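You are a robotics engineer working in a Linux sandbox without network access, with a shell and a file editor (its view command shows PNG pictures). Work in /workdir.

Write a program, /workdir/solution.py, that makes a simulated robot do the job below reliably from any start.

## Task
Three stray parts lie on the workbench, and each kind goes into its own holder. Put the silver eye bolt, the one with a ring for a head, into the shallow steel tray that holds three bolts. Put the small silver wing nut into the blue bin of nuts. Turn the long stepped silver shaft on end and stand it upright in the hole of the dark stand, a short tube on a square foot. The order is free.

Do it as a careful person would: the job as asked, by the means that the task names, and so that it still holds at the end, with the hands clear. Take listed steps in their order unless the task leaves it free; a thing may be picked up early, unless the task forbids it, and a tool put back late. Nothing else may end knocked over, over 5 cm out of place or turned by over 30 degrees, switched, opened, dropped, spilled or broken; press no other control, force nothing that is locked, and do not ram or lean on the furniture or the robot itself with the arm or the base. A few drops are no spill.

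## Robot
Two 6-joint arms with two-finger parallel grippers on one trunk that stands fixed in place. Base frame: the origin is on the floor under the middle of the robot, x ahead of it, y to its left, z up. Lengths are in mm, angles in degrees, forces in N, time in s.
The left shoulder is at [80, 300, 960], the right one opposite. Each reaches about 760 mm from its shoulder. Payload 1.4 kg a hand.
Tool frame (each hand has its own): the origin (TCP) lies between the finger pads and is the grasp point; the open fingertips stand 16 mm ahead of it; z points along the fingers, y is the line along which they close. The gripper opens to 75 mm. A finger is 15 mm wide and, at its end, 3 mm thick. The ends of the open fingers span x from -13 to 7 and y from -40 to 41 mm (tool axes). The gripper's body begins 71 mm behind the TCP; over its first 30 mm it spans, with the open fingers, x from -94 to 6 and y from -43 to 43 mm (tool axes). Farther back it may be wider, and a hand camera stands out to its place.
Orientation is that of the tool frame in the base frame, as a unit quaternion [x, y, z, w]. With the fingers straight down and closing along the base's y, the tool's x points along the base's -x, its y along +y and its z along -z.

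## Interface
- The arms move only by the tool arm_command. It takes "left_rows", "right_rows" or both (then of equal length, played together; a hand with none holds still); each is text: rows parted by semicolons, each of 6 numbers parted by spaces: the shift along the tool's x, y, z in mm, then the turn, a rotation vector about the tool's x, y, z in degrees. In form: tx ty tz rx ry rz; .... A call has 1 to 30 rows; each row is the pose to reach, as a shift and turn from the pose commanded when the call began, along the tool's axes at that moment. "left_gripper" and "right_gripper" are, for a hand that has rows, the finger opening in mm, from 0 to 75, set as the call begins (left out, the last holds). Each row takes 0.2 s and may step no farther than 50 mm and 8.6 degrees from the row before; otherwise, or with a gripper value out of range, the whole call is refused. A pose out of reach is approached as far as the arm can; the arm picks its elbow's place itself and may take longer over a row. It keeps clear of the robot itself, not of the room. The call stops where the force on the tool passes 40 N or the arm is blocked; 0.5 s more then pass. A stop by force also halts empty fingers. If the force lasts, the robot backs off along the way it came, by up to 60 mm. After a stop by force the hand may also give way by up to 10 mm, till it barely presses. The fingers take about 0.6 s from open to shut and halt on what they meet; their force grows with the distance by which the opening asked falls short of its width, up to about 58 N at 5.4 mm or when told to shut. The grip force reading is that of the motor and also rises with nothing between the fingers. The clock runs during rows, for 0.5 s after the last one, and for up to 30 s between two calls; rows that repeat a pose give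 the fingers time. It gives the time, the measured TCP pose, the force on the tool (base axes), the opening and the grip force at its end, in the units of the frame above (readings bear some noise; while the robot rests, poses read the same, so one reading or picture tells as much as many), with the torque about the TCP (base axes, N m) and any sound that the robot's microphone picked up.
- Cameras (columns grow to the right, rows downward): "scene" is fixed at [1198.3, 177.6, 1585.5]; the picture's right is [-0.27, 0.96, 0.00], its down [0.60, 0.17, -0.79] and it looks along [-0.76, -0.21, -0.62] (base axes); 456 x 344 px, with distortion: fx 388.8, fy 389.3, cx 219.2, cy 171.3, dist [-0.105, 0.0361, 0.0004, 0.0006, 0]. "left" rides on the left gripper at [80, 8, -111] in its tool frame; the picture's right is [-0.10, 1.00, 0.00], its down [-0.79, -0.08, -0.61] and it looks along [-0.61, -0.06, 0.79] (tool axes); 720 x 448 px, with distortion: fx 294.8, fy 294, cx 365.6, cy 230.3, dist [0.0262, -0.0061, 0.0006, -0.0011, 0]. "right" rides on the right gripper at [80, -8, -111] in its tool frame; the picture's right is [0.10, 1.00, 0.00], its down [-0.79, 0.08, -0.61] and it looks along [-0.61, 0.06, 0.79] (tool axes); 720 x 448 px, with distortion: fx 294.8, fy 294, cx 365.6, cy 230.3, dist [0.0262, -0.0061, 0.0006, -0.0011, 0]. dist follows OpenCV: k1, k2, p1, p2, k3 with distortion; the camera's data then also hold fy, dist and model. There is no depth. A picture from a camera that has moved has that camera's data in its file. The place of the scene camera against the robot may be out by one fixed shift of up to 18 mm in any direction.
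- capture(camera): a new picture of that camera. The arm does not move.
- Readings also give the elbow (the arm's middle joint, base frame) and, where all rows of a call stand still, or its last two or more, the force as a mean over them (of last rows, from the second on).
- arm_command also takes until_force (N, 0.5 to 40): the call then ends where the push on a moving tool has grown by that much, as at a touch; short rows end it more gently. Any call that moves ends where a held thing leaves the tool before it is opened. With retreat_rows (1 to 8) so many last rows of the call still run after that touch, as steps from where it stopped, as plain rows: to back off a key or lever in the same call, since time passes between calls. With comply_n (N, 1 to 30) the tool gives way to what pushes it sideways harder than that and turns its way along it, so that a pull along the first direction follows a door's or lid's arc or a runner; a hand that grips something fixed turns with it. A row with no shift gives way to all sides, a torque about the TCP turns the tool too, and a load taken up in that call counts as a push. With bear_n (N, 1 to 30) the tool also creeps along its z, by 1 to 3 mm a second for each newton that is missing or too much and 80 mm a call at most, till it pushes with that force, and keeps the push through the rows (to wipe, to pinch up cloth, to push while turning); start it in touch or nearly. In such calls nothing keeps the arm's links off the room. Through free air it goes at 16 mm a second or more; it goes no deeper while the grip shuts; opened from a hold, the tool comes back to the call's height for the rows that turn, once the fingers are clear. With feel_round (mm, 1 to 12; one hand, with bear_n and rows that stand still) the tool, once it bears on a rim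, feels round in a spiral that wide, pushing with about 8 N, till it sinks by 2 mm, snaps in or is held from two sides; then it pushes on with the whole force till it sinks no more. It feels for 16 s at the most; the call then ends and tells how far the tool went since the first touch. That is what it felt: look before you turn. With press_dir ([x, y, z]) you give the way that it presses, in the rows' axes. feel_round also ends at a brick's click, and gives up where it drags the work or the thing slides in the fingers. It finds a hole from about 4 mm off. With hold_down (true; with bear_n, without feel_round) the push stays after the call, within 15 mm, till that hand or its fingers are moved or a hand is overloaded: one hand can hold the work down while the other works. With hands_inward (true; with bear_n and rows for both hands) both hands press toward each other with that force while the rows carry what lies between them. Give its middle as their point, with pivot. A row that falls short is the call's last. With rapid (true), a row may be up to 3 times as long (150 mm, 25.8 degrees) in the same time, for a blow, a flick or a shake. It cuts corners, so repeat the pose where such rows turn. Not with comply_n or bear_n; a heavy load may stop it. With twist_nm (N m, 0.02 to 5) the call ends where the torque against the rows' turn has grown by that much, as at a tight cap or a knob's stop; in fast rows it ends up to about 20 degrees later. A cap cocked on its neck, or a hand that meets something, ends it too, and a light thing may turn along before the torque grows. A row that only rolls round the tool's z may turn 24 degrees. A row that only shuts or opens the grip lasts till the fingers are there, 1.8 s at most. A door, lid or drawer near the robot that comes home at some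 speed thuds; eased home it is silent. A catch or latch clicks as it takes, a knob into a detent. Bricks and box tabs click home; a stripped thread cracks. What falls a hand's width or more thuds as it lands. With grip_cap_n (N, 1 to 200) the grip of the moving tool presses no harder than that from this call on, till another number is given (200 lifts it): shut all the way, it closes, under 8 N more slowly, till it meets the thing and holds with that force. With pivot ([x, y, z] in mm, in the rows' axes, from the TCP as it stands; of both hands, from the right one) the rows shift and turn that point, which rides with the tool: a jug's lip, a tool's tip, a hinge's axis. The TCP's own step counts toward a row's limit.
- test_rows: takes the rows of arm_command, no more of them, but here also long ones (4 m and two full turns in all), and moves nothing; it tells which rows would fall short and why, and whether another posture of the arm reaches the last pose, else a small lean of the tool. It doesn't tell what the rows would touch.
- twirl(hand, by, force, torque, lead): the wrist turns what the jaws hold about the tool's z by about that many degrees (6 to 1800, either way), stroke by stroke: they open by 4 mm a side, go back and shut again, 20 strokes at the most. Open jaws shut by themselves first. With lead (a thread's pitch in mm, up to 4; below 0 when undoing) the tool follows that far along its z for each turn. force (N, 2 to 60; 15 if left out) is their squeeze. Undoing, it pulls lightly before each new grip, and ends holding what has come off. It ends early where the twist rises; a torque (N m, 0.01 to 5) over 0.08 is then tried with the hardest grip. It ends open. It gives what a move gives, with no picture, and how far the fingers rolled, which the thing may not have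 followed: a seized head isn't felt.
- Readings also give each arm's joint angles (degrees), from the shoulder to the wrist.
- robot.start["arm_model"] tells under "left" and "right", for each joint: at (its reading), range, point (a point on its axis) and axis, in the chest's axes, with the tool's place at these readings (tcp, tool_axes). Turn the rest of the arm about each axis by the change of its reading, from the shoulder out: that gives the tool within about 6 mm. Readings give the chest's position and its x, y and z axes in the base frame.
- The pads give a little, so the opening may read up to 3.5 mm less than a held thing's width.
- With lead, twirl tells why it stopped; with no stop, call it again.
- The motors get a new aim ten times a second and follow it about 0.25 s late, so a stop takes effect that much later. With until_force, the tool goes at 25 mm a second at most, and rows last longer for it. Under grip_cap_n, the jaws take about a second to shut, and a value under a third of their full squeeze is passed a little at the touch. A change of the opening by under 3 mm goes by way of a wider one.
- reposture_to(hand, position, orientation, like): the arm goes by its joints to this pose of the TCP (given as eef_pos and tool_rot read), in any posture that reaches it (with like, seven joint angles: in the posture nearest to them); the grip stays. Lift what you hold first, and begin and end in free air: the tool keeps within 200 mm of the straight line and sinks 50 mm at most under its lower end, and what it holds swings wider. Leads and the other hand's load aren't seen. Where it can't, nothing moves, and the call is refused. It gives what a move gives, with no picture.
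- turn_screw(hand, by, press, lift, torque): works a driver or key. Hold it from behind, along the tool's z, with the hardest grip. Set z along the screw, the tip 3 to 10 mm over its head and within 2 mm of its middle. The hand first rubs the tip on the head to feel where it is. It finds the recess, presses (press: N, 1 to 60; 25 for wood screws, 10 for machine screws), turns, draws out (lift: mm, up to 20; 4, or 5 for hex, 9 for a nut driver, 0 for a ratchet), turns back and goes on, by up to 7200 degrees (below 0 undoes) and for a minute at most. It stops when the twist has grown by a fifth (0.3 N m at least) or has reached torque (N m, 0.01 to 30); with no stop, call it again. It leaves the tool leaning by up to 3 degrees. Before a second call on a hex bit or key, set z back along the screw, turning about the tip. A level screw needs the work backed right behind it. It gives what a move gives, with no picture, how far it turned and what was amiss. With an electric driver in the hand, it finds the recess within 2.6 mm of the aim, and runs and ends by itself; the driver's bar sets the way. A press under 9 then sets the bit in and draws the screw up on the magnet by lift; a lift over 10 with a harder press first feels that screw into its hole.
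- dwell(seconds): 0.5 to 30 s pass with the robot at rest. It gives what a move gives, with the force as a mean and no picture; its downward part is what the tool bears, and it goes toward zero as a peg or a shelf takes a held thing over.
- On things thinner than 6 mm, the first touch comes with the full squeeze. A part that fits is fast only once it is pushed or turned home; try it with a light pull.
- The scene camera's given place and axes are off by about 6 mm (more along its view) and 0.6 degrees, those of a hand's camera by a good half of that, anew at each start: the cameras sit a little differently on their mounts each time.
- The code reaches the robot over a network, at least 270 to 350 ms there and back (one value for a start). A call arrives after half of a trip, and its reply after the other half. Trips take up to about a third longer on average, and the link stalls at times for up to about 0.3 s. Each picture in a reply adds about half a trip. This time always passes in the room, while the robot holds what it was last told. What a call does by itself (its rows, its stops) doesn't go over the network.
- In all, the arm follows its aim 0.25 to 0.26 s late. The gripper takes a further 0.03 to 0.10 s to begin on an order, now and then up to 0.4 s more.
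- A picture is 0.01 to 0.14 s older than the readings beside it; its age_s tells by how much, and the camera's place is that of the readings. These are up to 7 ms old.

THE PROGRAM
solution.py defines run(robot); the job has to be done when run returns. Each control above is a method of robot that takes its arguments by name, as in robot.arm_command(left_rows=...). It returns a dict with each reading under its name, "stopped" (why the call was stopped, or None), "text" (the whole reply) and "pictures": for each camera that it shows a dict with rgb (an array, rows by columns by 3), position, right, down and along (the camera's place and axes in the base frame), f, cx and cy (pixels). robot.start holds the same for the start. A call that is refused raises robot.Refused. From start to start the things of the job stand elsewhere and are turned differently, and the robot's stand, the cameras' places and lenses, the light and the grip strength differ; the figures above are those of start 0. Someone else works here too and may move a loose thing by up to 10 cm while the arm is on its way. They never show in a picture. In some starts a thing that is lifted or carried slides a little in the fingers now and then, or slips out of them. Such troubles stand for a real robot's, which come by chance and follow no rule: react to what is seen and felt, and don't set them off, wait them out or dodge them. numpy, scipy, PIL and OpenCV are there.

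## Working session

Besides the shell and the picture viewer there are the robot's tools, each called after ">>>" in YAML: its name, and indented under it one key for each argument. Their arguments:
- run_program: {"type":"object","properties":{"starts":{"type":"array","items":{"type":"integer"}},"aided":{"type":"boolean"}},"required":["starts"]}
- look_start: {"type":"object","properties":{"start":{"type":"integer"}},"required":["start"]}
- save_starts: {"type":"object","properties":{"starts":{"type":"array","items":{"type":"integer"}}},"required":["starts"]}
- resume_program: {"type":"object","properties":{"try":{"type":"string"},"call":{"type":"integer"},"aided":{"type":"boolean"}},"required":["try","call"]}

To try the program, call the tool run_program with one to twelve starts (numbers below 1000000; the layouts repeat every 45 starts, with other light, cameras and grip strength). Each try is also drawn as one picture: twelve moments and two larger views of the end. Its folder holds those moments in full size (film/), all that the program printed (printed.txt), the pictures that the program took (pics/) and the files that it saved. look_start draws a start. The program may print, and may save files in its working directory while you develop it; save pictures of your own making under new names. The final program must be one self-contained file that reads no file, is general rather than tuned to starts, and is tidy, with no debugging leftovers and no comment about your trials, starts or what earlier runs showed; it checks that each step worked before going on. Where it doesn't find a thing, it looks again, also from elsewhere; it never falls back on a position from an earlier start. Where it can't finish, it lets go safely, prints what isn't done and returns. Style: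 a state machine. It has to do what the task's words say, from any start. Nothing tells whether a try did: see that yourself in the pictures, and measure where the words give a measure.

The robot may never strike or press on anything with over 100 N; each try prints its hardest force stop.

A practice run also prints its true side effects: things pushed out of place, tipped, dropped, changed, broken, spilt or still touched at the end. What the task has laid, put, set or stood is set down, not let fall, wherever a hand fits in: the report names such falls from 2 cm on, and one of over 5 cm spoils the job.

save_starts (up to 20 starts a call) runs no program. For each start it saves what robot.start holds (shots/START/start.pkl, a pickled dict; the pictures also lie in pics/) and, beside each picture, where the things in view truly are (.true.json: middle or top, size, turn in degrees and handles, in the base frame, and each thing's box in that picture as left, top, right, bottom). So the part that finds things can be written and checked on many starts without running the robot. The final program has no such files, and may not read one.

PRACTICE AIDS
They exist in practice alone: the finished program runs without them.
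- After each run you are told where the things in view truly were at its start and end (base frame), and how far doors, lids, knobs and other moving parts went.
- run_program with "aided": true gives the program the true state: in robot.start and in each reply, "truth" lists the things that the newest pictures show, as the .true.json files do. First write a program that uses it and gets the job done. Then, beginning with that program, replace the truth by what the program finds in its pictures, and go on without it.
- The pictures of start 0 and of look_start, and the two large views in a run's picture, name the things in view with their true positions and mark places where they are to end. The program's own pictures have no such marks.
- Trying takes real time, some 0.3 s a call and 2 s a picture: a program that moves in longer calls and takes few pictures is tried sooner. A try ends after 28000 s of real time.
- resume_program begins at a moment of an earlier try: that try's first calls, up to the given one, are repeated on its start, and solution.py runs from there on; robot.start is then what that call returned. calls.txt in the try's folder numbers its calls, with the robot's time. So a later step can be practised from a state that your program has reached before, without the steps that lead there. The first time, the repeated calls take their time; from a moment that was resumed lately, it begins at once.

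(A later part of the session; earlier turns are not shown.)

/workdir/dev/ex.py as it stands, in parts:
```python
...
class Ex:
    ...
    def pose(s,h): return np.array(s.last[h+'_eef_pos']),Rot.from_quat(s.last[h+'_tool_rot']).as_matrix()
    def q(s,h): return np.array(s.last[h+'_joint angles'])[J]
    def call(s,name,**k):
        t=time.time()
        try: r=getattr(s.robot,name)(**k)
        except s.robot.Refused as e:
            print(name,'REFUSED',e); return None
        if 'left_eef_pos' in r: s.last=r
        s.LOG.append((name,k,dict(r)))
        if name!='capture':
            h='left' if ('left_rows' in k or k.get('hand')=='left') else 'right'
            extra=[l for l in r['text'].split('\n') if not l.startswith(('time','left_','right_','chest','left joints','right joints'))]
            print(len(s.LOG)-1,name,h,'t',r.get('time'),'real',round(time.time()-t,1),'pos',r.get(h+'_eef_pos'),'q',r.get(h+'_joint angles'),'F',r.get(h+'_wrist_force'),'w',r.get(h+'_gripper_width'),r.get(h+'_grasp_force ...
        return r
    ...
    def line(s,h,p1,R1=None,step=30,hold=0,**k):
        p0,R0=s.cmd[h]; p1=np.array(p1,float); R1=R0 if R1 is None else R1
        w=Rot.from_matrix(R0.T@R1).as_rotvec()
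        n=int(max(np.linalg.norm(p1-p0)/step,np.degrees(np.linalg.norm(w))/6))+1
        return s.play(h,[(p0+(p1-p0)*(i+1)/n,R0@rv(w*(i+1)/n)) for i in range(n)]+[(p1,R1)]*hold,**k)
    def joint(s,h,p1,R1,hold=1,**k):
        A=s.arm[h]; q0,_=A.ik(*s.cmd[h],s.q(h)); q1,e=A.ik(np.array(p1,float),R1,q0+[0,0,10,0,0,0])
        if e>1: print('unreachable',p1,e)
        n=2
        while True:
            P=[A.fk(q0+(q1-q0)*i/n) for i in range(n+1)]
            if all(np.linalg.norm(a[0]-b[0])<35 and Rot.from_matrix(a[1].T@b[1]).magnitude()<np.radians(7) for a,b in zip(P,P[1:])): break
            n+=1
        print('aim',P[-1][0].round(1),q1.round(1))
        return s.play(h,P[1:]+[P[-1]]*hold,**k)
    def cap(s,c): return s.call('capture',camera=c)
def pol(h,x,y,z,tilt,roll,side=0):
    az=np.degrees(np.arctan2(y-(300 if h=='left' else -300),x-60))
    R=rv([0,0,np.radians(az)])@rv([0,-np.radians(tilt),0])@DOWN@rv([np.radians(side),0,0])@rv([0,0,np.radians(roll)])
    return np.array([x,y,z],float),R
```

View /tmp/m0.png

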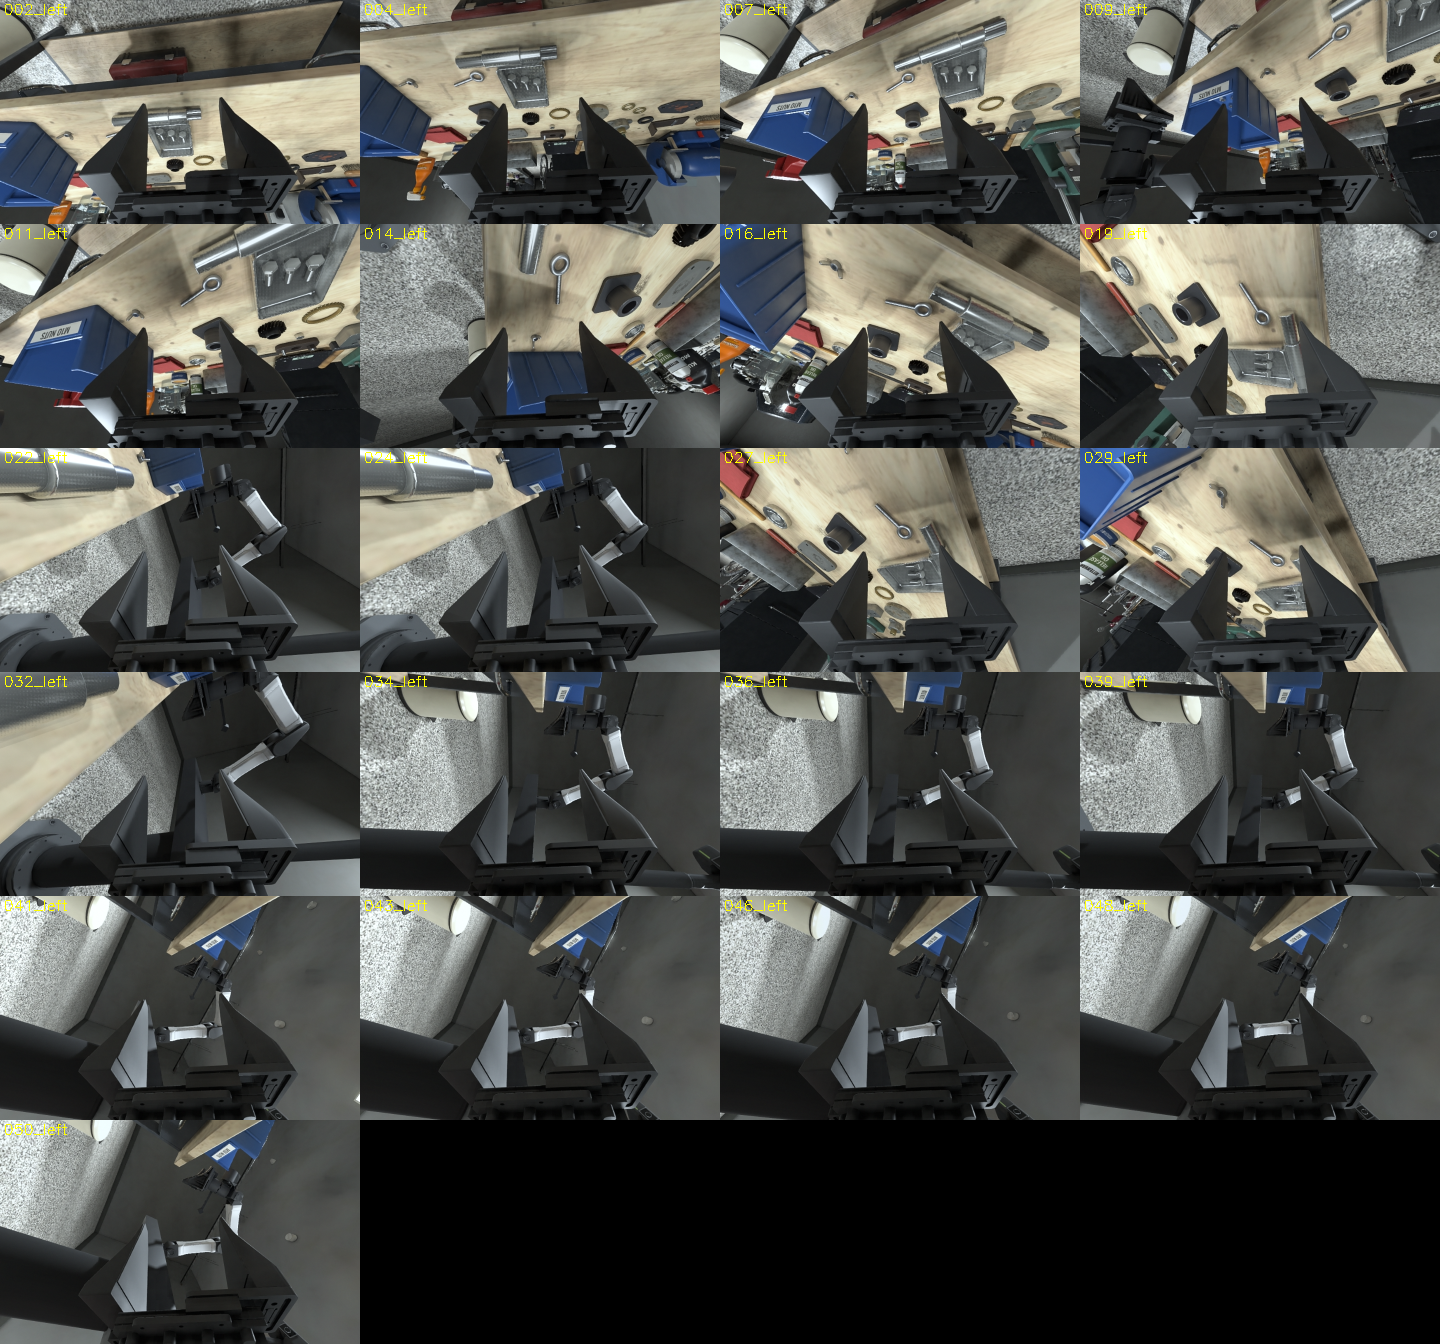

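View /tmp/m.png

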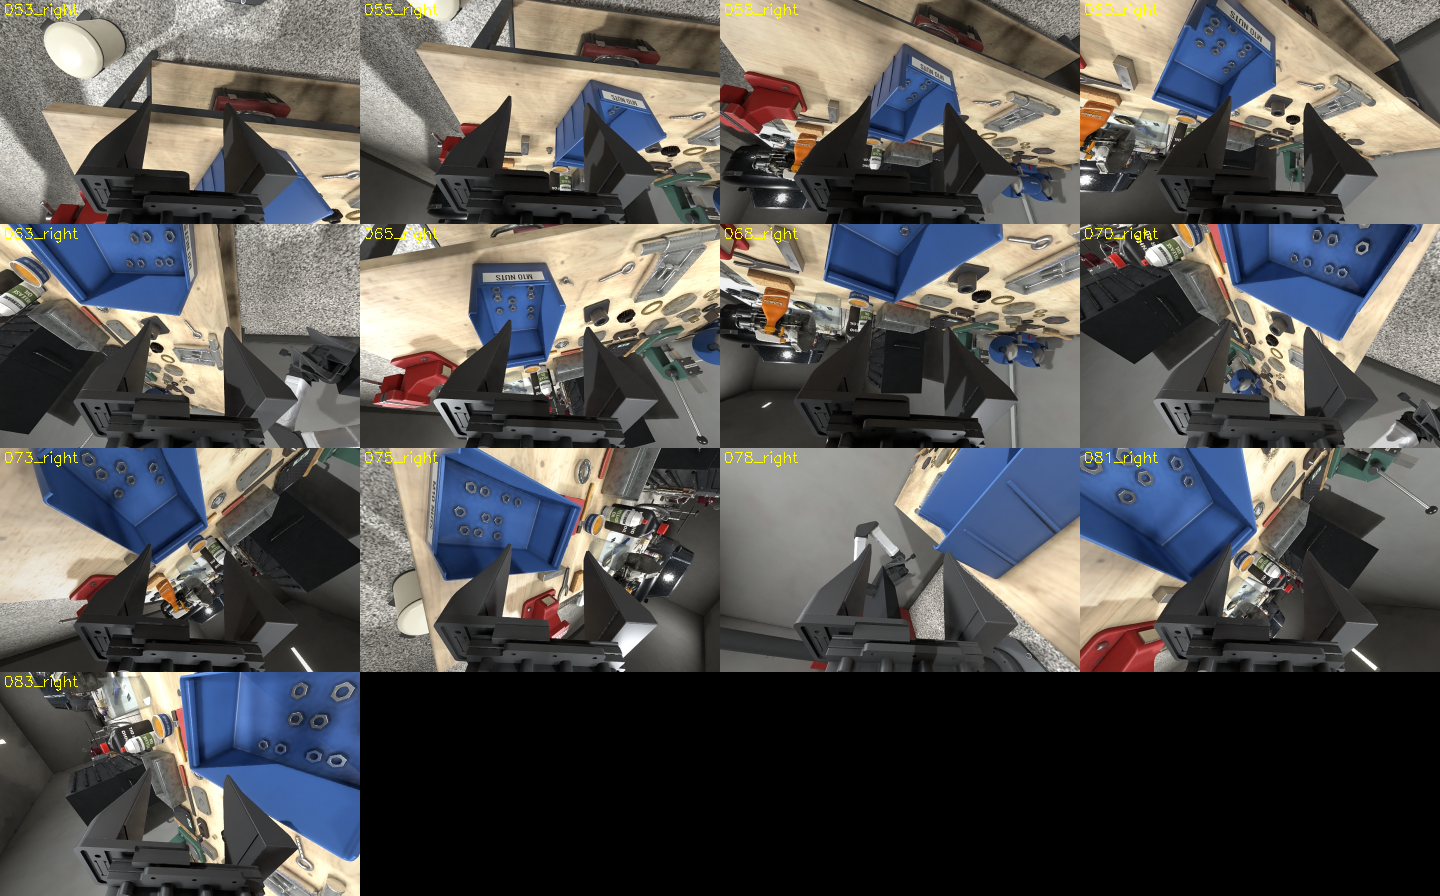

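```bash
cd /workdir; cat > dev/vis.py <<'E'
import pickle,numpy as np,cv2
from scipy.spatial.transform import Rotation as Rot
class Cam:
    def __init__(s,p):
        s.rgb=p['rgb']; s.c=np.array(p['position'],float)
        s.R=Rot.from_matrix(np.array([p['right'],p['down'],p['along']]).T).as_matrix()
        s.f=np.array([p['f'],p['fy']]); s.o=np.array([p['cx'],p['cy']]); s.k=np.array(p['dist'])
    def project(s,P):
        X=(np.asarray(P,float)-s.c)@s.R; z=np.maximum(X[...,2],1e-3); x=X[...,0]/z;y=X[...,1]/z
        r=np.minimum(x*x+y*y,3.0); k1,k2,p1,p2,k3=s.k; g=1+r*(k1+r*(k2+r*k3))
        return np.stack([x*g+2*p1*x*y+p2*(r+2*x*x),y*g+p1*(r+2*y*y)+2*p2*x*y],-1)*s.f+s.o
    def rays(s,uv):
        K=np.array([[s.f[0],0,s.o[0]],[0,s.f[1],s.o[1]],[0,0,1]])
        n=cv2.undistortPointsIter(np.asarray(uv,float).reshape(-1,1,2),K,s.k,None,None,(3,30,1e-9)).reshape(-1,2)
        return np.c_[n,np.ones(len(n))]
    def ground(s,uv,z=860):
        d=s.rays(uv)@s.R.T
        return s.c+d*((z-s.c[2])/d[:,2])[:,None]
    def rect(s,x0,x1,y0,y1,res=1.,z=860):
        X,Y=np.meshgrid(np.arange(x1,x0,-res),np.arange(y1,y0,-res),indexing='ij')
        uv=s.project(np.stack([X,Y,0*X+z],-1)).astype(np.float32)
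        return cv2.remap(s.rgb,uv[...,0],uv[...,1],cv2.INTER_CUBIC)
def load(run):
    L=pickle.load(open(f'/workdir/runs/{run}/log.pkl','rb')); out=[]; last=L[0][2]
    for i,(n,k,r) in enumerate(L):
        if 'left_eef_pos' in r: last=r
        if n=='capture': out.append((i,k['camera'],Cam(r['pictures'][k['camera']]),last,r))
    return L,out
def save(f,a): cv2.imwrite(f,a[...,::-1] if a.ndim==3 else a)
E
cat > /tmp/t.py <<'E'
import sys; sys.path.insert(0,'dev')
from vis import *
L,V=load('004_start0')
print(V[0][4].keys(), V[0][4]['pictures']['left'].keys())
ims=[]
cams=[Cam(L[0][2]['pictures']['scene'])]+[V[i][2] for i in (1,2,4,7,25)]
for c in cams:
    a=c.rect(450,900,-150,400,1.)
    for t in L[0][2]['truth']:
        cv2.drawMarker(a,(int(400-t['centre'][1]),int(900-t['centre'][0])),(255,0,0),0,8)
    ims.append(a)
save('/tmp/a.png',np.vstack([np.hstack(ims[:3]),np.hstack(ims[3:])]))
E
python3 /tmp/t.py
```

```text
dict_keys(['stopped', 'text', 'taken', 'truth', 'pictures']) dict_keys(['position', 'right', 'down', 'along', 'f', 'cx', 'cy', 'fy', 'dist', 'model', 'age_s', 'rgb'])
```

View /tmp/a.png

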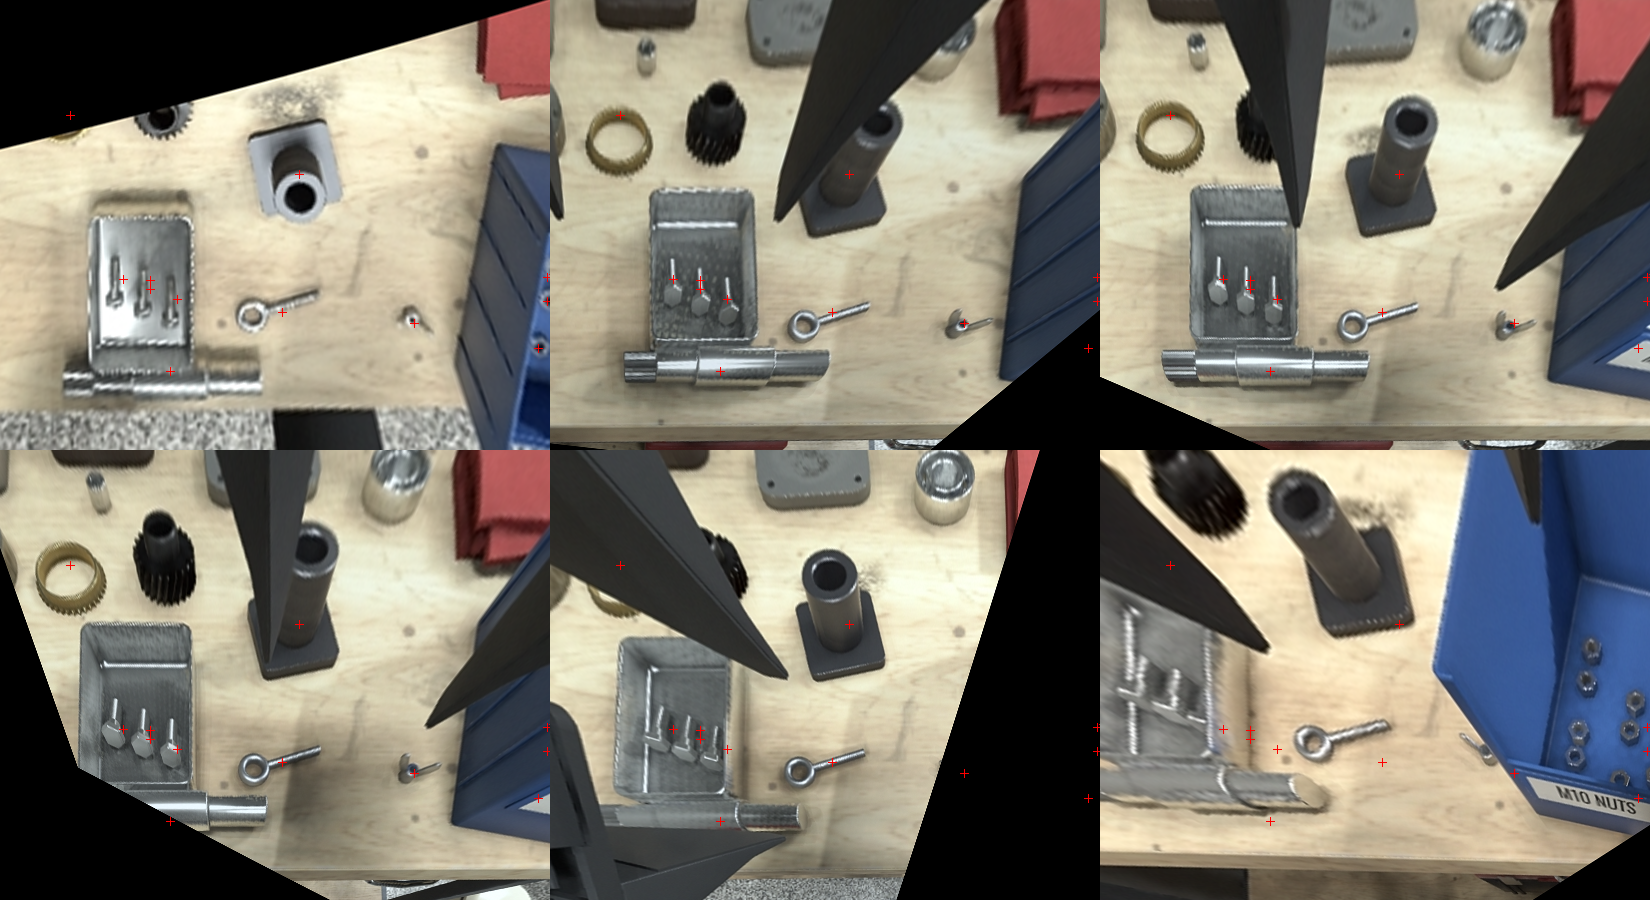

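```bash
cd /workdir; cat > dev/kin.py <<'E'
import numpy as np
from scipy.spatial.transform import Rotation as Rot
def rv(v): return Rot.from_rotvec(v).as_matrix()
def turn(axis, degrees):
    a = np.radians(np.asarray(degrees, float))
    m = np.zeros(a.shape + (3, 3))
    i, j = (axis + 1) % 3, (axis + 2) % 3
    m[..., axis, axis] = 1
    m[..., i, i] = m[..., j, j] = np.cos(a)
    m[..., j, i] = np.sin(a)
    m[..., i, j] = -np.sin(a)
    return m
class Arm:
    def __init__(self, start, side):
        model = start["arm_model"][side]
        chest = np.array(start["chest position"])
        point = np.array(model["point"]) + chest
        axes = Rot.from_matrix(np.array(model["tool_axes"]).T).as_matrix()
        tcp = np.array(model["tcp"]) + chest
        roll_axis = np.array(model["axis"][6]); side_axis=np.array(model["axis"][5])
        wrist = point[6] + roll_axis * ((point[5] - point[6]) @ roll_axis)
        self.base = np.array([point[0, 0], point[0, 1], point[1, 2]])
        self.offset = np.linalg.norm(point[1] - self.base)
        self.links = np.linalg.norm([point[3] - point[1], point[4] - point[3], wrist - point[4]], axis=1)
        self.hand = axes.T @ (tcp - wrist)
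        used = [0, 1, 3, 4, 5, 6]
        self.limits = np.array(model["range"])[used]
        zero = self.angles(tcp, axes)[0] - np.array(model["at"])[used]
        self.limits[1:5] += zero[1:5, None]
        self.zero=zero
    def pose(self, q):
        q = np.asarray(q, float)
        lean = np.radians(np.cumsum(q[..., 1:4], -1))
        out = self.offset + np.sin(lean) @ self.links
        az = np.radians(q[..., 0])
        wrist = self.base + np.stack([out * np.cos(az), out * np.sin(az), np.cos(lean) @ self.links], -1)
        axes = turn(2, q[..., 0]) @ turn(1, np.degrees(lean[..., 2])) @ turn(0, q[..., 4]) @ turn(2, q[..., 5])
        return wrist + axes @ self.hand, axes
    def angles(self, tcp, axes):
        w = tcp - axes @ self.hand - self.base
        az = np.degrees(np.arctan2(w[..., 1], w[..., 0]))
        m = turn(2, -az) @ axes
        lean = np.arctan2(m[..., 0, 2], m[..., 2, 2]) % (2 * np.pi)
        side = -np.arcsin(np.clip(m[..., 1, 2], -1, 1))
        roll = np.arctan2(m[..., 1, 0], m[..., 1, 1])
        a, b, c = self.links
        out = np.hypot(w[..., 0], w[..., 1]) - self.offset - c * np.sin(lean)
        up = w[..., 2] - c * np.cos(lean)
        span = np.hypot(out, up)
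        elbow = np.arccos(np.clip((span ** 2 - a * a - b * b) / (2 * a * b), -1, 1))
        shoulder = np.arctan2(out, up) - np.arctan2(b * np.sin(elbow), a + b * np.cos(elbow))
        q = np.degrees(np.stack([np.radians(az), shoulder, elbow, lean - shoulder - elbow, side, roll], -1))
        return q, a + b - span
    def ok(self,p,R):
        q,spare=self.angles(p,R)
        return (spare>0)&(q>self.limits[:,0]).all(-1)&(q<self.limits[:,1]).all(-1)
DOWN=np.diag([-1.,1,-1])
E
python3 - <<'E'
import re
s=open('/workdir/dev/ex.py').read()
s=s.replace("""A=s.arm[h]; q0,_=A.ik(*s.cmd[h],s.q(h)); q1,e=A.ik(np.array(p1,float),R1,q0+[0,0,10,0,0,0])
        if e>1: print('unreachable',p1,e)""","""A=s.arm[h]; q0,_=A.angles(*s.cmd[h]); q1,e=A.angles(np.array(p1,float),R1)
        if not A.ok(np.array(p1,float),R1): print('unreachable',p1,q1,e); return""").replace("A.fk(","A.pose(").replace("    def q(s,h): return np.array(s.last[h+'_joint angles'])[J]\n","")
s=s.replace("s.LOG.append((name,k,dict(r)))","s.LOG.append((name,k,dict(r,cmd=dict(s.cmd))))")
open('/workdir/dev/ex.py','w').write(s)
E
cat > /tmp/t.py <<'E'
import sys; sys.path.insert(0,'dev')
from ex import *
from vis import load
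np.set_printoptions(precision=1,suppress=True,linewidth=150)
L,V=load('004_start0')
for h in('left','right'):
    A=Arm(L[0][2],h); print(A.base,A.offset,A.links,A.hand,A.zero,A.limits.T)
    for i,c,cam,r,_ in V[::3]:
        if c==h:
            q,sp=A.angles(np.array(r[h+'_eef_pos']),Rot.from_quat(r[h+'_tool_rot']).as_matrix()); print(q,np.array(r[h+'_joint angles'])[[0,1,3,4,5,6]],(A.pose(q)[0]-r[h+'_eef_pos']))
E
python3 /tmp/t.py
cat > solution.py <<'E'
import sys; sys.path.insert(0,'/workdir/dev')
from ex import *
def run(robot):
    e=Ex(robot)
    L=[(400,300,1000,8,0),(470,300,1040,20,0),(460,180,1040,20,0),(460,60,1040,26,0),(520,120,980,24,0),(520,120,980,22,50),(520,120,980,22,-50),(520,120,980,18,-100),(520,120,980,18,100),
       (520,230,950,10,90),(520,230,950,10,-90),(520,170,930,8,-90),(520,170,930,8,90),(600,150,960,34,0),(560,100,920,24,0),(620,100,930,36,30,),(620,100,930,36,-30),(560,200,1000,32,0,25),(560,200,1000,32,0,-25),(600,200,1080,50,0),(660,110,1030,58,0),(660,110,1030,58,-70),(660,110,1030,58,70),(700,110,1030,90,0)]
    for v in L:
        e.joint('left',*pol('left',*v)); e.cap('left')
    e.cap('scene')
    e.line('right',e.cmd['right'][0]+[-30,0,100])
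    Rr=[(400,-300,1060,18,0),(430,-200,1080,24,0),(460,-100,1080,30,0),(460,-100,1080,30,-40),(460,-100,1080,28,40),(560,-140,1100,46,0),(560,-140,1100,46,-60),(560,-140,1100,46,60),(560,-140,1100,46,100),(560,-140,1100,46,-100),(620,-140,1080,54,60,-20),(620,-140,1080,54,-60,20),(560,-100,1060,50,0,-35),(560,-100,1060,50,-30,-35)]
    for v in Rr:
        e.joint('right',*pol('right',*v)); e.cap('right')
    e.joint('right',*pol('right',400,-300,1060,18,0))
    e.save()
E
```

```text
[ 59.9 300.1 960.1] 20.000249998437525 [264.  252.3  74. ] [ 44.    0.  166.3] [ -0.6  -0.  -13.7  13.8 -90.7   0.5] [[-148.   -88.   -11.7  -74.2  -88.7 -118. ]
 [ 173.   118.   161.3  101.8   87.3  118. ]]
[-0.2 18.1 66.2 88.3 -0.1  0.2] [ 0.2 18.1 80.1 74.5 90.1 -0.1] [-0.  0.  0.]
[-31.2  37.7  26.9  91.4   0.1  -0.2] [31.2 37.8 40.4 77.8 89.9  0.2] [ 0. -0. -0.]
[-17.3  39.1  40.8  78.7   1.3 -45.7] [17.2 39.1 54.7 64.9 88.6 45.7] [ 0. -0.  0.]
[  13.4   44.3   90.6  100.9   87.1 -116.8] [-13.4  44.1 104.5  86.7   2.9 117.3] [-0. -0. -0.]
[   5.9   48.6   84.9  102.    82.8 -116.8] [ -5.9  48.4  98.8  87.9   7.2 117.2] [-0. -0. -0.]
[  16.6   53.3  100.   100.2   85.4 -118.4] [-16.7  53.2 113.8  86.1   4.6 118.6] [-0. -0. -0.]
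[  31.    70.5  116.2  101.    84.5 -109. ] [-31.   70.1 130.2  86.4   5.5 110. ] [-0. -0.  0.]
[  59.9 -299.9  960.1] 20.000249998437525 [263.9 252.2  73.9] [ 44.    0.  166.3] [ -0.    0.  -13.8  13.8 -90.   -0. ] [[-148.   -88.   -11.8  -74.2  -88.  -118. ]
 [ 173.   118.   161.2  101.8   88.   118. ]]
[14.6 16.  49.8 90.1 -0.2 -0. ] [14.7 15.9 63.6 76.4 90.   0.1] [-0. -0.  0.]
[22.6 27.2 36.5 88.7 -1.8 35.9] [22.6 27.3 50.  75.2 88.1 35.9] [-0. -0.  0.]
[12.6 25.6 45.5 63.8 -3.6 56. ] [12.6 25.7 59.2 50.1 86.4 56. ] [-0. -0.  0.]
[  4.7  39.5  34.6  54.9 -29.1  53.3] [ 4.8 39.3 48.5 41.  60.8 53.2] [0. 0. 0.]
```

>>> run_program:
  starts: [0,4,13]
  aided: true

```text
start 0: the program ran to its end; ended at 141 s after 79 calls; force stops 0; side effects: none; picture: runs/005_start0/film.png
truly, at the start (base frame, mm): eye bolt middle [588.0, 118.0, 864.0], turned -73.0 degrees; bolt tray middle [620.0, 250.0, 874.0], turned 0.0 degrees; wing nut middle [577.0, -14.0, 870.0], turned 73.0 degrees; parts bin middle [623.0, -147.0, 922.0], turned -101.0 degrees; layshaft middle [529.0, 230.0, 876.0], turned -94.0 degrees; shaft stand middle [726.0, 101.0, 884.0], turned -78.0 degrees; nut middle [558.0, -172.0, 868.0], turned -55.0 degrees; flange bolt middle [601.0, 223.0, 872.0], turned 0.0 degrees; flange bolt middle [611.0, 250.0, 872.0], turned 0.0 degrees; nut middle [583.0, -177.0, 868.0], turned 14.0 degrees; flange bolt middle [621.0, 277.0, 872.0], turned 0.0 degrees; nut middle [552.0, -138.0, 868.0], turned -78.0 degrees; nut middle [599.0, -147.0, 868.0], turned -9.0 degrees; nut middle [625.0, -187.0, 868.0], turned 83.0 degrees; nut middle [626.0, -153.0, 868.0], turned 60.0 degrees; synchro ring middle [785.0, 330.0, 864.0], turned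 -90.0 degrees
truly, at the end (base frame, mm): eye bolt middle [588.0, 118.0, 864.0], turned -73.0 degrees; bolt tray middle [620.0, 250.0, 874.0], turned 0.0 degrees; wing nut middle [577.0, -14.0, 870.0], turned 73.0 degrees; parts bin middle [623.0, -147.0, 922.0], turned -101.0 degrees; layshaft middle [529.0, 230.0, 876.0], turned -94.0 degrees; shaft stand middle [726.0, 101.0, 884.0], turned -78.0 degrees; flange bolt middle [601.0, 223.0, 872.0], turned 0.0 degrees; idler gear middle [790.0, 230.0, 874.0], turned -90.0 degrees; flange bolt middle [611.0, 250.0, 872.0], turned 0.0 degrees; flange bolt middle [621.0, 277.0, 872.0], turned 0.0 degrees; nut middle [558.0, -172.0, 868.0], turned -55.0 degrees; nut middle [597.0, -100.0, 868.0], turned -32.0 degrees; nut middle [583.0, -177.0, 868.0], turned 14.0 degrees; nut middle [552.0, -138.0, 868.0], turned -78.0 degrees; ball bearing middle [890.0, -10.0, 868.0], turned -90.0 degrees; ball bearing inner race middle [890.0, -10.0, 868.0], turned to -0.0 degrees (shut 0.0, open 360.0)
truly, parts that move: ball bearing inner race turns from 0 (shut) to 360 (open) degrees: -0 at the start, -0 to -0 on the way, -0 at the end
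one []
aim [ 460. -100. 1080.] [ 30.7  24.1  41.6  84.4   2.  -36.5]
57 arm_command right t 93.9 real 2.0 pos [460.8, -100.9, 1075.4] q [30.4, 24.6, 0.0, 55.4, 70.8, 91.7, -35.9] F [-2.3, -1.5, -2.5] w 75.0 0.1 None []
aim [ 460. -100. 1080.] [22.5 26.9 36.5 88.6 -1.9 36.4]
59 arm_command right t 97.8 real 2.7 pos [458.5, -99.2, 1080.4] q [22.8, 26.8, 0.0, 50.3, 75.0, 88.3, 36.1] F [-8.9, -3.7, -7.2] w 75.0 0.1 None []
aim [ 560. -140. 1100.] [17.7 31.4 32.  70.6 -0.  -0. ]
61 arm_command right t 100.5 real 2.4 pos [555.9, -137.8, 1102.5] q [18.0, 31.0, 0.0, 45.6, 57.6, 89.7, 0.4] F [-6.0, -0.7, -4.7] w 75.0 0.1 None []
aim [ 560. -140. 1100.] [ 22.9  24.9  45.7  63.4   3.7 -56.4]
63 arm_command right t 103.8 real 2.8 pos [561.1, -141.1, 1093.4] q [22.6, 25.8, 0.0, 58.9, 50.5, 93.2, -56.0] F [4.8, 1.6, 3.9] w 75.0 0.2 None []
aim [ 560. -140. 1100.] [12.5 24.9 45.8 63.4 -3.7 56.4]
65 arm_command right t 108.9 real 4.0 pos [560.5, -138.7, 1096.0] q [12.7, 25.5, 0.0, 59.2, 50.0, 86.3, 56.1] F [2.0, 0.6, 1.1] w 75.0 0.1 None []
aim [ 560. -140. 1100.] [11.5 18.2 60.2 55.8 -4.5 95.7]
67 arm_command right t 111.6 real 2.0 pos [561.9, -139.8, 1094.1] q [11.5, 19.0, 0.0, 73.7, 42.2, 85.5, 95.2] F [-0.3, 0.3, -1.1] w 75.0 0.1 None []
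aim [ 560. -140. 1100.] [ 23.9  18.2  60.2  55.8   4.4 -95.7]
69 arm_command right t 118.8 real 5.4 pos [561.1, -141.4, 1093.5] q [23.7, 18.7, 0.0, 74.0, 42.3, 94.1, -95.4] F [-0.4, -0.3, -1.6] w 75.0 0.1 None []
aim [ 620. -140. 1080.] [  5.   39.3  36.   53.7 -28.7  52.7]
71 arm_command right t 125.2 real 5.8 pos [618.7, -138.8, 1084.5] q [5.2, 38.4, 0.0, 50.3, 39.5, 61.7, 52.2] F [0.1, 0.4, 1.2] w 75.0 0.1 None []
aim [ 620. -140. 1080.] [ 26.9  39.3  36.   53.7  28.7 -52.7]
73 arm_command right t 130.3 real 4.5 pos [619.8, -141.1, 1081.5] q [26.7, 38.9, 0.0, 50.0, 39.9, 118.4, -52.1] F [0.8, -0.5, 1.4] w 75.0 0.1 None []
aim [ 560. -100. 1060.] [ 10.1  36.6  39.   61.  -43.5 -10.3]
75 arm_command right t 134.2 real 3.6 pos [561.5, -98.1, 1052.8] q [10.4, 36.9, 0.0, 53.7, 46.3, 46.8, -10.4] F [7.2, 0.7, 2.8] w 75.0 0.0 None []
aim [ 560. -100. 1060.] [ 12.   31.2  47.   57.1 -42.2 -38.5]
77 arm_command right t 136.7 real 1.9 pos [560.8, -100.6, 1053.9] q [11.9, 31.7, 0.0, 61.0, 43.2, 47.6, -38.0] F [9.1, 1.1, 3.1] w 75.0 0.1 None []
aim [ 400. -300. 1060.] [-0.  10.8 60.  91.1 -0.  -0. ]
79 arm_command right t 140.6 real 2.7 pos [400.7, -297.3, 1058.8] q [0.2, 11.0, 0.0, 73.8, 77.4, 89.5, -0.2] F [2.0, 1.1, 1.1] w 75.0 0.0 None []

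start 4: the program ran to its end; ended at 139 s after 79 calls; force stops 0; side effects: none; picture: runs/005_start4/film.png
truly, at the start (base frame, mm): eye bolt middle [570.0, 60.0, 864.0], turned 0.0 degrees; bolt tray middle [670.0, 200.0, 874.0], turned 0.0 degrees; wing nut middle [568.0, 10.0, 870.0], turned -155.0 degrees; parts bin middle [664.0, -163.0, 922.0], turned -91.0 degrees; layshaft middle [579.0, 180.0, 876.0], turned -94.0 degrees; shaft stand middle [703.0, -12.0, 884.0], turned -127.0 degrees; nut middle [604.0, -198.0, 868.0], turned -45.0 degrees; nut middle [593.0, -166.0, 868.0], turned -68.0 degrees; nut middle [630.0, -200.0, 868.0], turned 24.0 degrees; nut middle [606.0, -122.0, 868.0], turned -91.0 degrees; nut middle [640.0, -167.0, 868.0], turned 1.0 degrees; flange bolt middle [661.0, 200.0, 872.0], turned 0.0 degrees; flange bolt middle [671.0, 227.0, 872.0], turned 0.0 degrees; flange bolt middle [651.0, 173.0, 872.0], turned 0.0 degrees; nut middle [673.0, -202.0, 868.0], turned 93.0 degrees; nut middle [630.0, -121.0, 868.0], turned -22.0 degrees
truly, at the end (base frame, mm): eye bolt middle [570.0, 60.0, 864.0], turned 0.0 degrees; bolt tray middle [670.0, 200.0, 874.0], turned 0.0 degrees; wing nut middle [568.0, 10.0, 870.0], turned -155.0 degrees; parts bin middle [664.0, -163.0, 922.0], turned -91.0 degrees; layshaft middle [579.0, 180.0, 876.0], turned -94.0 degrees; shaft stand middle [703.0, -12.0, 884.0], turned -127.0 degrees; flange bolt middle [651.0, 173.0, 872.0], turned 0.0 degrees; flange bolt middle [661.0, 200.0, 872.0], turned 0.0 degrees; flange bolt middle [671.0, 227.0, 872.0], turned 0.0 degrees; idler gear middle [840.0, 180.0, 874.0], turned -90.0 degrees; synchro ring middle [835.0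, 280.0, 864.0], turned -90.0 degrees; nut middle [676.0, -121.0, 868.0], turned 47.0 degrees; nut middle [630.0, -121.0, 868.0], turned -22.0 degrees; nut middle [604.0, -198.0, 868.0], turned -45.0 degrees; nut middle [593.0, -166.0, 868.0], turned -68.0 degrees; nut middle [606.0, -122.0, 868.0], turned -91.0 degrees
0 None []
aim [ 460. -100. 1080.] [ 30.7  24.   41.6  84.4   2.1 -36.4]
57 arm_command right t 92.5 real 2.1 pos [461.4, -100.6, 1075.9] q [30.4, 24.8, 0.0, 55.0, 71.0, 91.8, -36.2] F [5.1, 2.0, 3.4] w 74.9 0.0 None []
aim [ 460. -100. 1080.] [22.5 26.9 36.5 88.6 -1.9 36.4]
59 arm_command right t 96.4 real 2.8 pos [458.8, -99.8, 1082.0] q [22.7, 26.6, 0.0, 50.4, 74.8, 88.4, 36.2] F [-2.2, -1.2, -1.6] w 74.9 0.2 None []
aim [ 560. -140. 1100.] [17.8 31.3 32.1 70.6  0.   0. ]
61 arm_command right t 99.0 real 2.3 pos [556.5, -139.3, 1102.6] q [17.9, 31.1, 0.0, 45.4, 57.8, 90.1, 0.4] F [-7.5, -1.9, -4.3] w 74.9 0.1 None []
aim [ 560. -140. 1100.] [ 22.9  24.9  45.8  63.4   3.7 -56.4]
63 arm_command right t 102.3 real 2.6 pos [562.5, -140.3, 1095.3] q [22.7, 25.9, 0.0, 58.7, 50.2, 93.5, -56.3] F [5.5, 2.3, 2.9] w 74.9 0.1 None []
aim [ 560. -140. 1100.] [12.6 24.9 45.8 63.4 -3.7 56.4]
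65 arm_command right t 107.3 real 4.3 pos [561.0, -139.1, 1096.6] q [12.7, 25.5, 0.0, 59.1, 49.9, 86.5, 56.1] F [5.7, 1.3, 2.8] w 74.9 0.0 None []
aim [ 560. -140. 1100.] [11.6 18.1 60.3 55.8 -4.4 95.7]
67 arm_command right t 110.0 real 2.0 pos [560.9, -138.0, 1096.0] q [11.8, 19.0, 0.0, 73.2, 42.7, 85.8, 95.4] F [0.5, 0.0, -0.4] w 74.9 0.0 None []
aim [ 560. -140. 1100.] [ 23.9  18.2  60.3  55.8   4.5 -95.7]
69 arm_command right t 117.3 real 6.2 pos [560.8, -141.1, 1098.0] q [23.7, 18.4, 0.0, 73.9, 42.1, 94.2, -95.5] F [0.2, 0.0, -0.9] w 74.9 0.1 None []
aim [ 620. -140. 1080.] [  5.   39.2  36.1  53.7 -28.7  52.7]
71 arm_command right t 123.6 real 5.4 pos [617.7, -138.6, 1082.1] q [5.3, 38.6, 0.0, 50.2, 40.2, 61.9, 52.3] F [-7.0, -0.7, -3.5] w 74.9 0.0 None []
aim [ 620. -140. 1080.] [ 26.9  39.2  36.1  53.7  28.7 -52.7]
73 arm_command right t 128.8 real 3.9 pos [619.2, -140.8, 1083.0] q [26.7, 38.7, 0.0, 50.0, 40.0, 118.3, -52.4] F [1.3, -0.1, 1.9] w 74.9 0.1 None []
aim [ 560. -100. 1060.] [ 10.2  36.5  39.1  61.  -43.5 -10.3]
75 arm_command right t 132.6 real 3.0 pos [562.2, -98.6, 1052.7] q [10.4, 37.4, 0.0, 52.6, 47.2, 47.0, -10.4] F [2.1, 0.7, 0.3] w 74.9 0.0 None []
aim [ 560. -100. 1060.] [ 12.   31.2  47.   57.1 -42.2 -38.5]
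77 arm_command right t 135.0 real 2.1 pos [562.2, -101.0, 1054.5] q [11.8, 32.0, 0.0, 60.4, 43.5, 47.7, -38.2] F [3.5, -1.1, 0.8] w 74.9 0.1 None []
aim [ 400. -300. 1060.] [ 0.  10.8 60.1 91.2  0.   0. ]
79 arm_command right t 138.9 real 2.6 pos [403.3, -299.0, 1057.2] q [0.1, 10.9, 0.0, 74.4, 76.3, 89.8, -0.2] F [3.5, 0.1, 2.4] w 74.9 0.2 None []

start 13: the program ran to its end; ended at 144 s after 79 calls; force stops 0; side effects: none; picture: runs/005_start13/film.png
truly, at the start (base frame, mm): eye bolt middle [606.0, 8.0, 864.0], turned -17.0 degrees; bolt tray middle [620.0, 250.0, 874.0], turned 0.0 degrees; wing nut middle [590.0, 94.0, 870.0], turned -13.0 degrees; parts bin middle [628.0, -168.0, 922.0], turned -72.0 degrees; layshaft middle [529.0, 230.0, 876.0], turned -94.0 degrees; shaft stand middle [666.0, 106.0, 884.0], turned 90.0 degrees; nut middle [562.0, -194.0, 868.0], turned -49.0 degrees; nut middle [583.0, -221.0, 868.0], turned -26.0 degrees; flange bolt middle [601.0, 223.0, 872.0], turned 0.0 degrees; flange bolt middle [611.0, 250.0, 872.0], turned 0.0 degrees; flange bolt middle [621.0, 277.0, 872.0], turned 0.0 degrees; nut middle [560.0, -148.0, 868.0], turned -72.0 degrees; nut middle [608.0, -214.0, 868.0], turned 43.0 degrees; nut middle [607.0, -180.0, 868.0], turned 20.0 degrees; nut middle [582.0, -139.0, 868.0], turned -3.0 degrees; nut middle [633.0, -172.0, 868.0], turned 89.0 degrees
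truly, at the end (base frame, mm): eye bolt middle [606.0, 8.0, 864.0], turned -17.0 degrees; bolt tray middle [620.0, 250.0, 874.0], turned 0.0 degrees; wing nut middle [590.0, 94.0, 870.0], turned -13.0 degrees; parts bin middle [628.0, -168.0, 922.0], turned -72.0 degrees; layshaft middle [529.0, 230.0, 876.0], turned -94.0 degrees; shaft stand middle [666.0, 106.0, 884.0], turned 90.0 degrees; idler gear middle [790.0, 230.0, 874.0], turned -90.0 degrees; flange bolt middle [601.0, 223.0, 872.0], turned 0.0 degrees; flange bolt middle [611.0, 250.0, 872.0], turned 0.0 degrees; flange bolt middle [621.0, 277.0, 872.0], turned 0.0 degrees; side cover middle [920.0, 130.0, 864.0], turned -85.0 degrees; ball bearing middle [890.0, -10.0, 868.0], turned -90.0 degrees; ball bearing inner race middle [890.0, -10.0, 868.0], turned to -0.0 degrees (shut 0.0, open 360.0); nut middle [562.0, -194.0, 868.0], turned -49.0 degrees; nut middle [583.0, -221.0, 868.0], turned -26.0 degrees; synchro ring middle [785.0, 330.0, 864.0], turned -90.0 degrees
truly, parts that move: ball bearing inner race turns from 0 (shut) to 360 (open) degrees: -0 at the start, -0 to -0 on the way, -0 at the end
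 0.1 None []
aim [ 460. -100. 1080.] [ 30.7  24.   41.7  84.4   2.1 -36.4]
57 arm_command right t 96.2 real 1.9 pos [461.1, -100.0, 1074.9] q [30.5, 24.5, 0.0, 55.7, 70.4, 91.8, -36.0] F [1.8, 0.7, 0.7] w 75.2 0.0 None []
aim [ 460. -100. 1080.] [22.5 26.9 36.6 88.6 -1.9 36.4]
59 arm_command right t 100.2 real 3.6 pos [459.0, -99.2, 1079.1] q [22.8, 26.3, 0.0, 51.4, 74.1, 88.4, 36.4] F [2.5, 1.5, 2.5] w 75.2 0.1 None []
aim [ 560. -140. 1100.] [17.8 31.2 32.2 70.6  0.   0. ]
61 arm_command right t 102.9 real 2.6 pos [556.1, -137.2, 1103.8] q [18.1, 30.4, 0.0, 46.4, 56.8, 90.1, 0.4] F [3.2, 2.0, 3.7] w 75.2 0.0 None []
aim [ 560. -140. 1100.] [ 22.9  24.9  45.8  63.4   3.7 -56.4]
63 arm_command right t 106.3 real 2.8 pos [560.6, -140.3, 1094.4] q [22.8, 25.3, 0.0, 59.8, 49.7, 93.6, -56.2] F [5.0, 1.5, 2.6] w 75.2 0.1 None []
aim [ 560. -140. 1100.] [12.6 24.9 45.8 63.4 -3.7 56.4]
65 arm_command right t 111.5 real 3.9 pos [559.7, -139.2, 1094.1] q [12.7, 25.1, 0.0, 60.2, 49.4, 86.4, 56.0] F [-0.5, 0.0, -1.9] w 75.2 0.0 None []
aim [ 560. -140. 1100.] [11.6 18.1 60.3 55.8 -4.4 95.7]
67 arm_command right t 114.3 real 1.9 pos [560.6, -138.1, 1093.8] q [11.8, 18.9, 0.0, 73.8, 42.3, 85.7, 95.4] F [4.3, 0.8, 1.6] w 75.2 0.2 None []
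aim [ 560. -140. 1100.] [ 23.9  18.1  60.3  55.8   4.5 -95.7]
69 arm_command right t 121.7 real 6.7 pos [560.0, -140.0, 1096.9] q [23.8, 18.3, 0.0, 74.1, 42.1, 94.1, -95.4] F [1.3, 0.5, -0.3] w 75.2 0.1 None []
aim [ 620. -140. 1080.] [  5.   39.1  36.2  53.7 -28.7  52.7]
71 arm_command right t 128.1 real 5.4 pos [616.0, -140.1, 1080.5] q [5.2, 38.3, 0.0, 50.9, 40.2, 61.8, 52.5] F [-4.7, -0.2, -2.3] w 75.2 0.1 None []
aim [ 620. -140. 1080.] [ 26.9  39.1  36.2  53.7  28.7 -52.7]
73 arm_command right t 133.3 real 4.4 pos [619.6, -140.4, 1083.4] q [26.8, 38.8, 0.0, 49.8, 40.1, 118.3, -52.7] F [1.9, 0.7, 1.8] w 75.2 0.1 None []
aim [ 560. -100. 1060.] [ 10.2  36.4  39.2  60.9 -43.5 -10.3]
75 arm_command right t 137.3 real 3.2 pos [561.9, -98.7, 1053.3] q [10.3, 37.1, 0.0, 53.2, 46.6, 46.8, -10.3] F [5.4, 0.5, 1.8] w 75.2 0.1 None []
aim [ 560. -100. 1060.] [ 12.   31.1  47.1  57.1 -42.2 -38.5]
77 arm_command right t 139.9 real 1.8 pos [560.4, -100.4, 1054.9] q [11.8, 31.7, 0.0, 61.0, 43.2, 47.4, -38.0] F [5.4, -0.6, 1.1] w 75.2 0.1 None []
aim [ 400. -300. 1060.] [ 0.  10.7 60.1 91.2  0.   0. ]
79 arm_command right t 143.8 real 2.5 pos [402.3, -297.5, 1059.2] q [0.4, 11.4, 0.0, 73.2, 77.5, 89.9, -0.3] F [3.1, -0.3, 1.2] w 75.2 0.1 None []
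```

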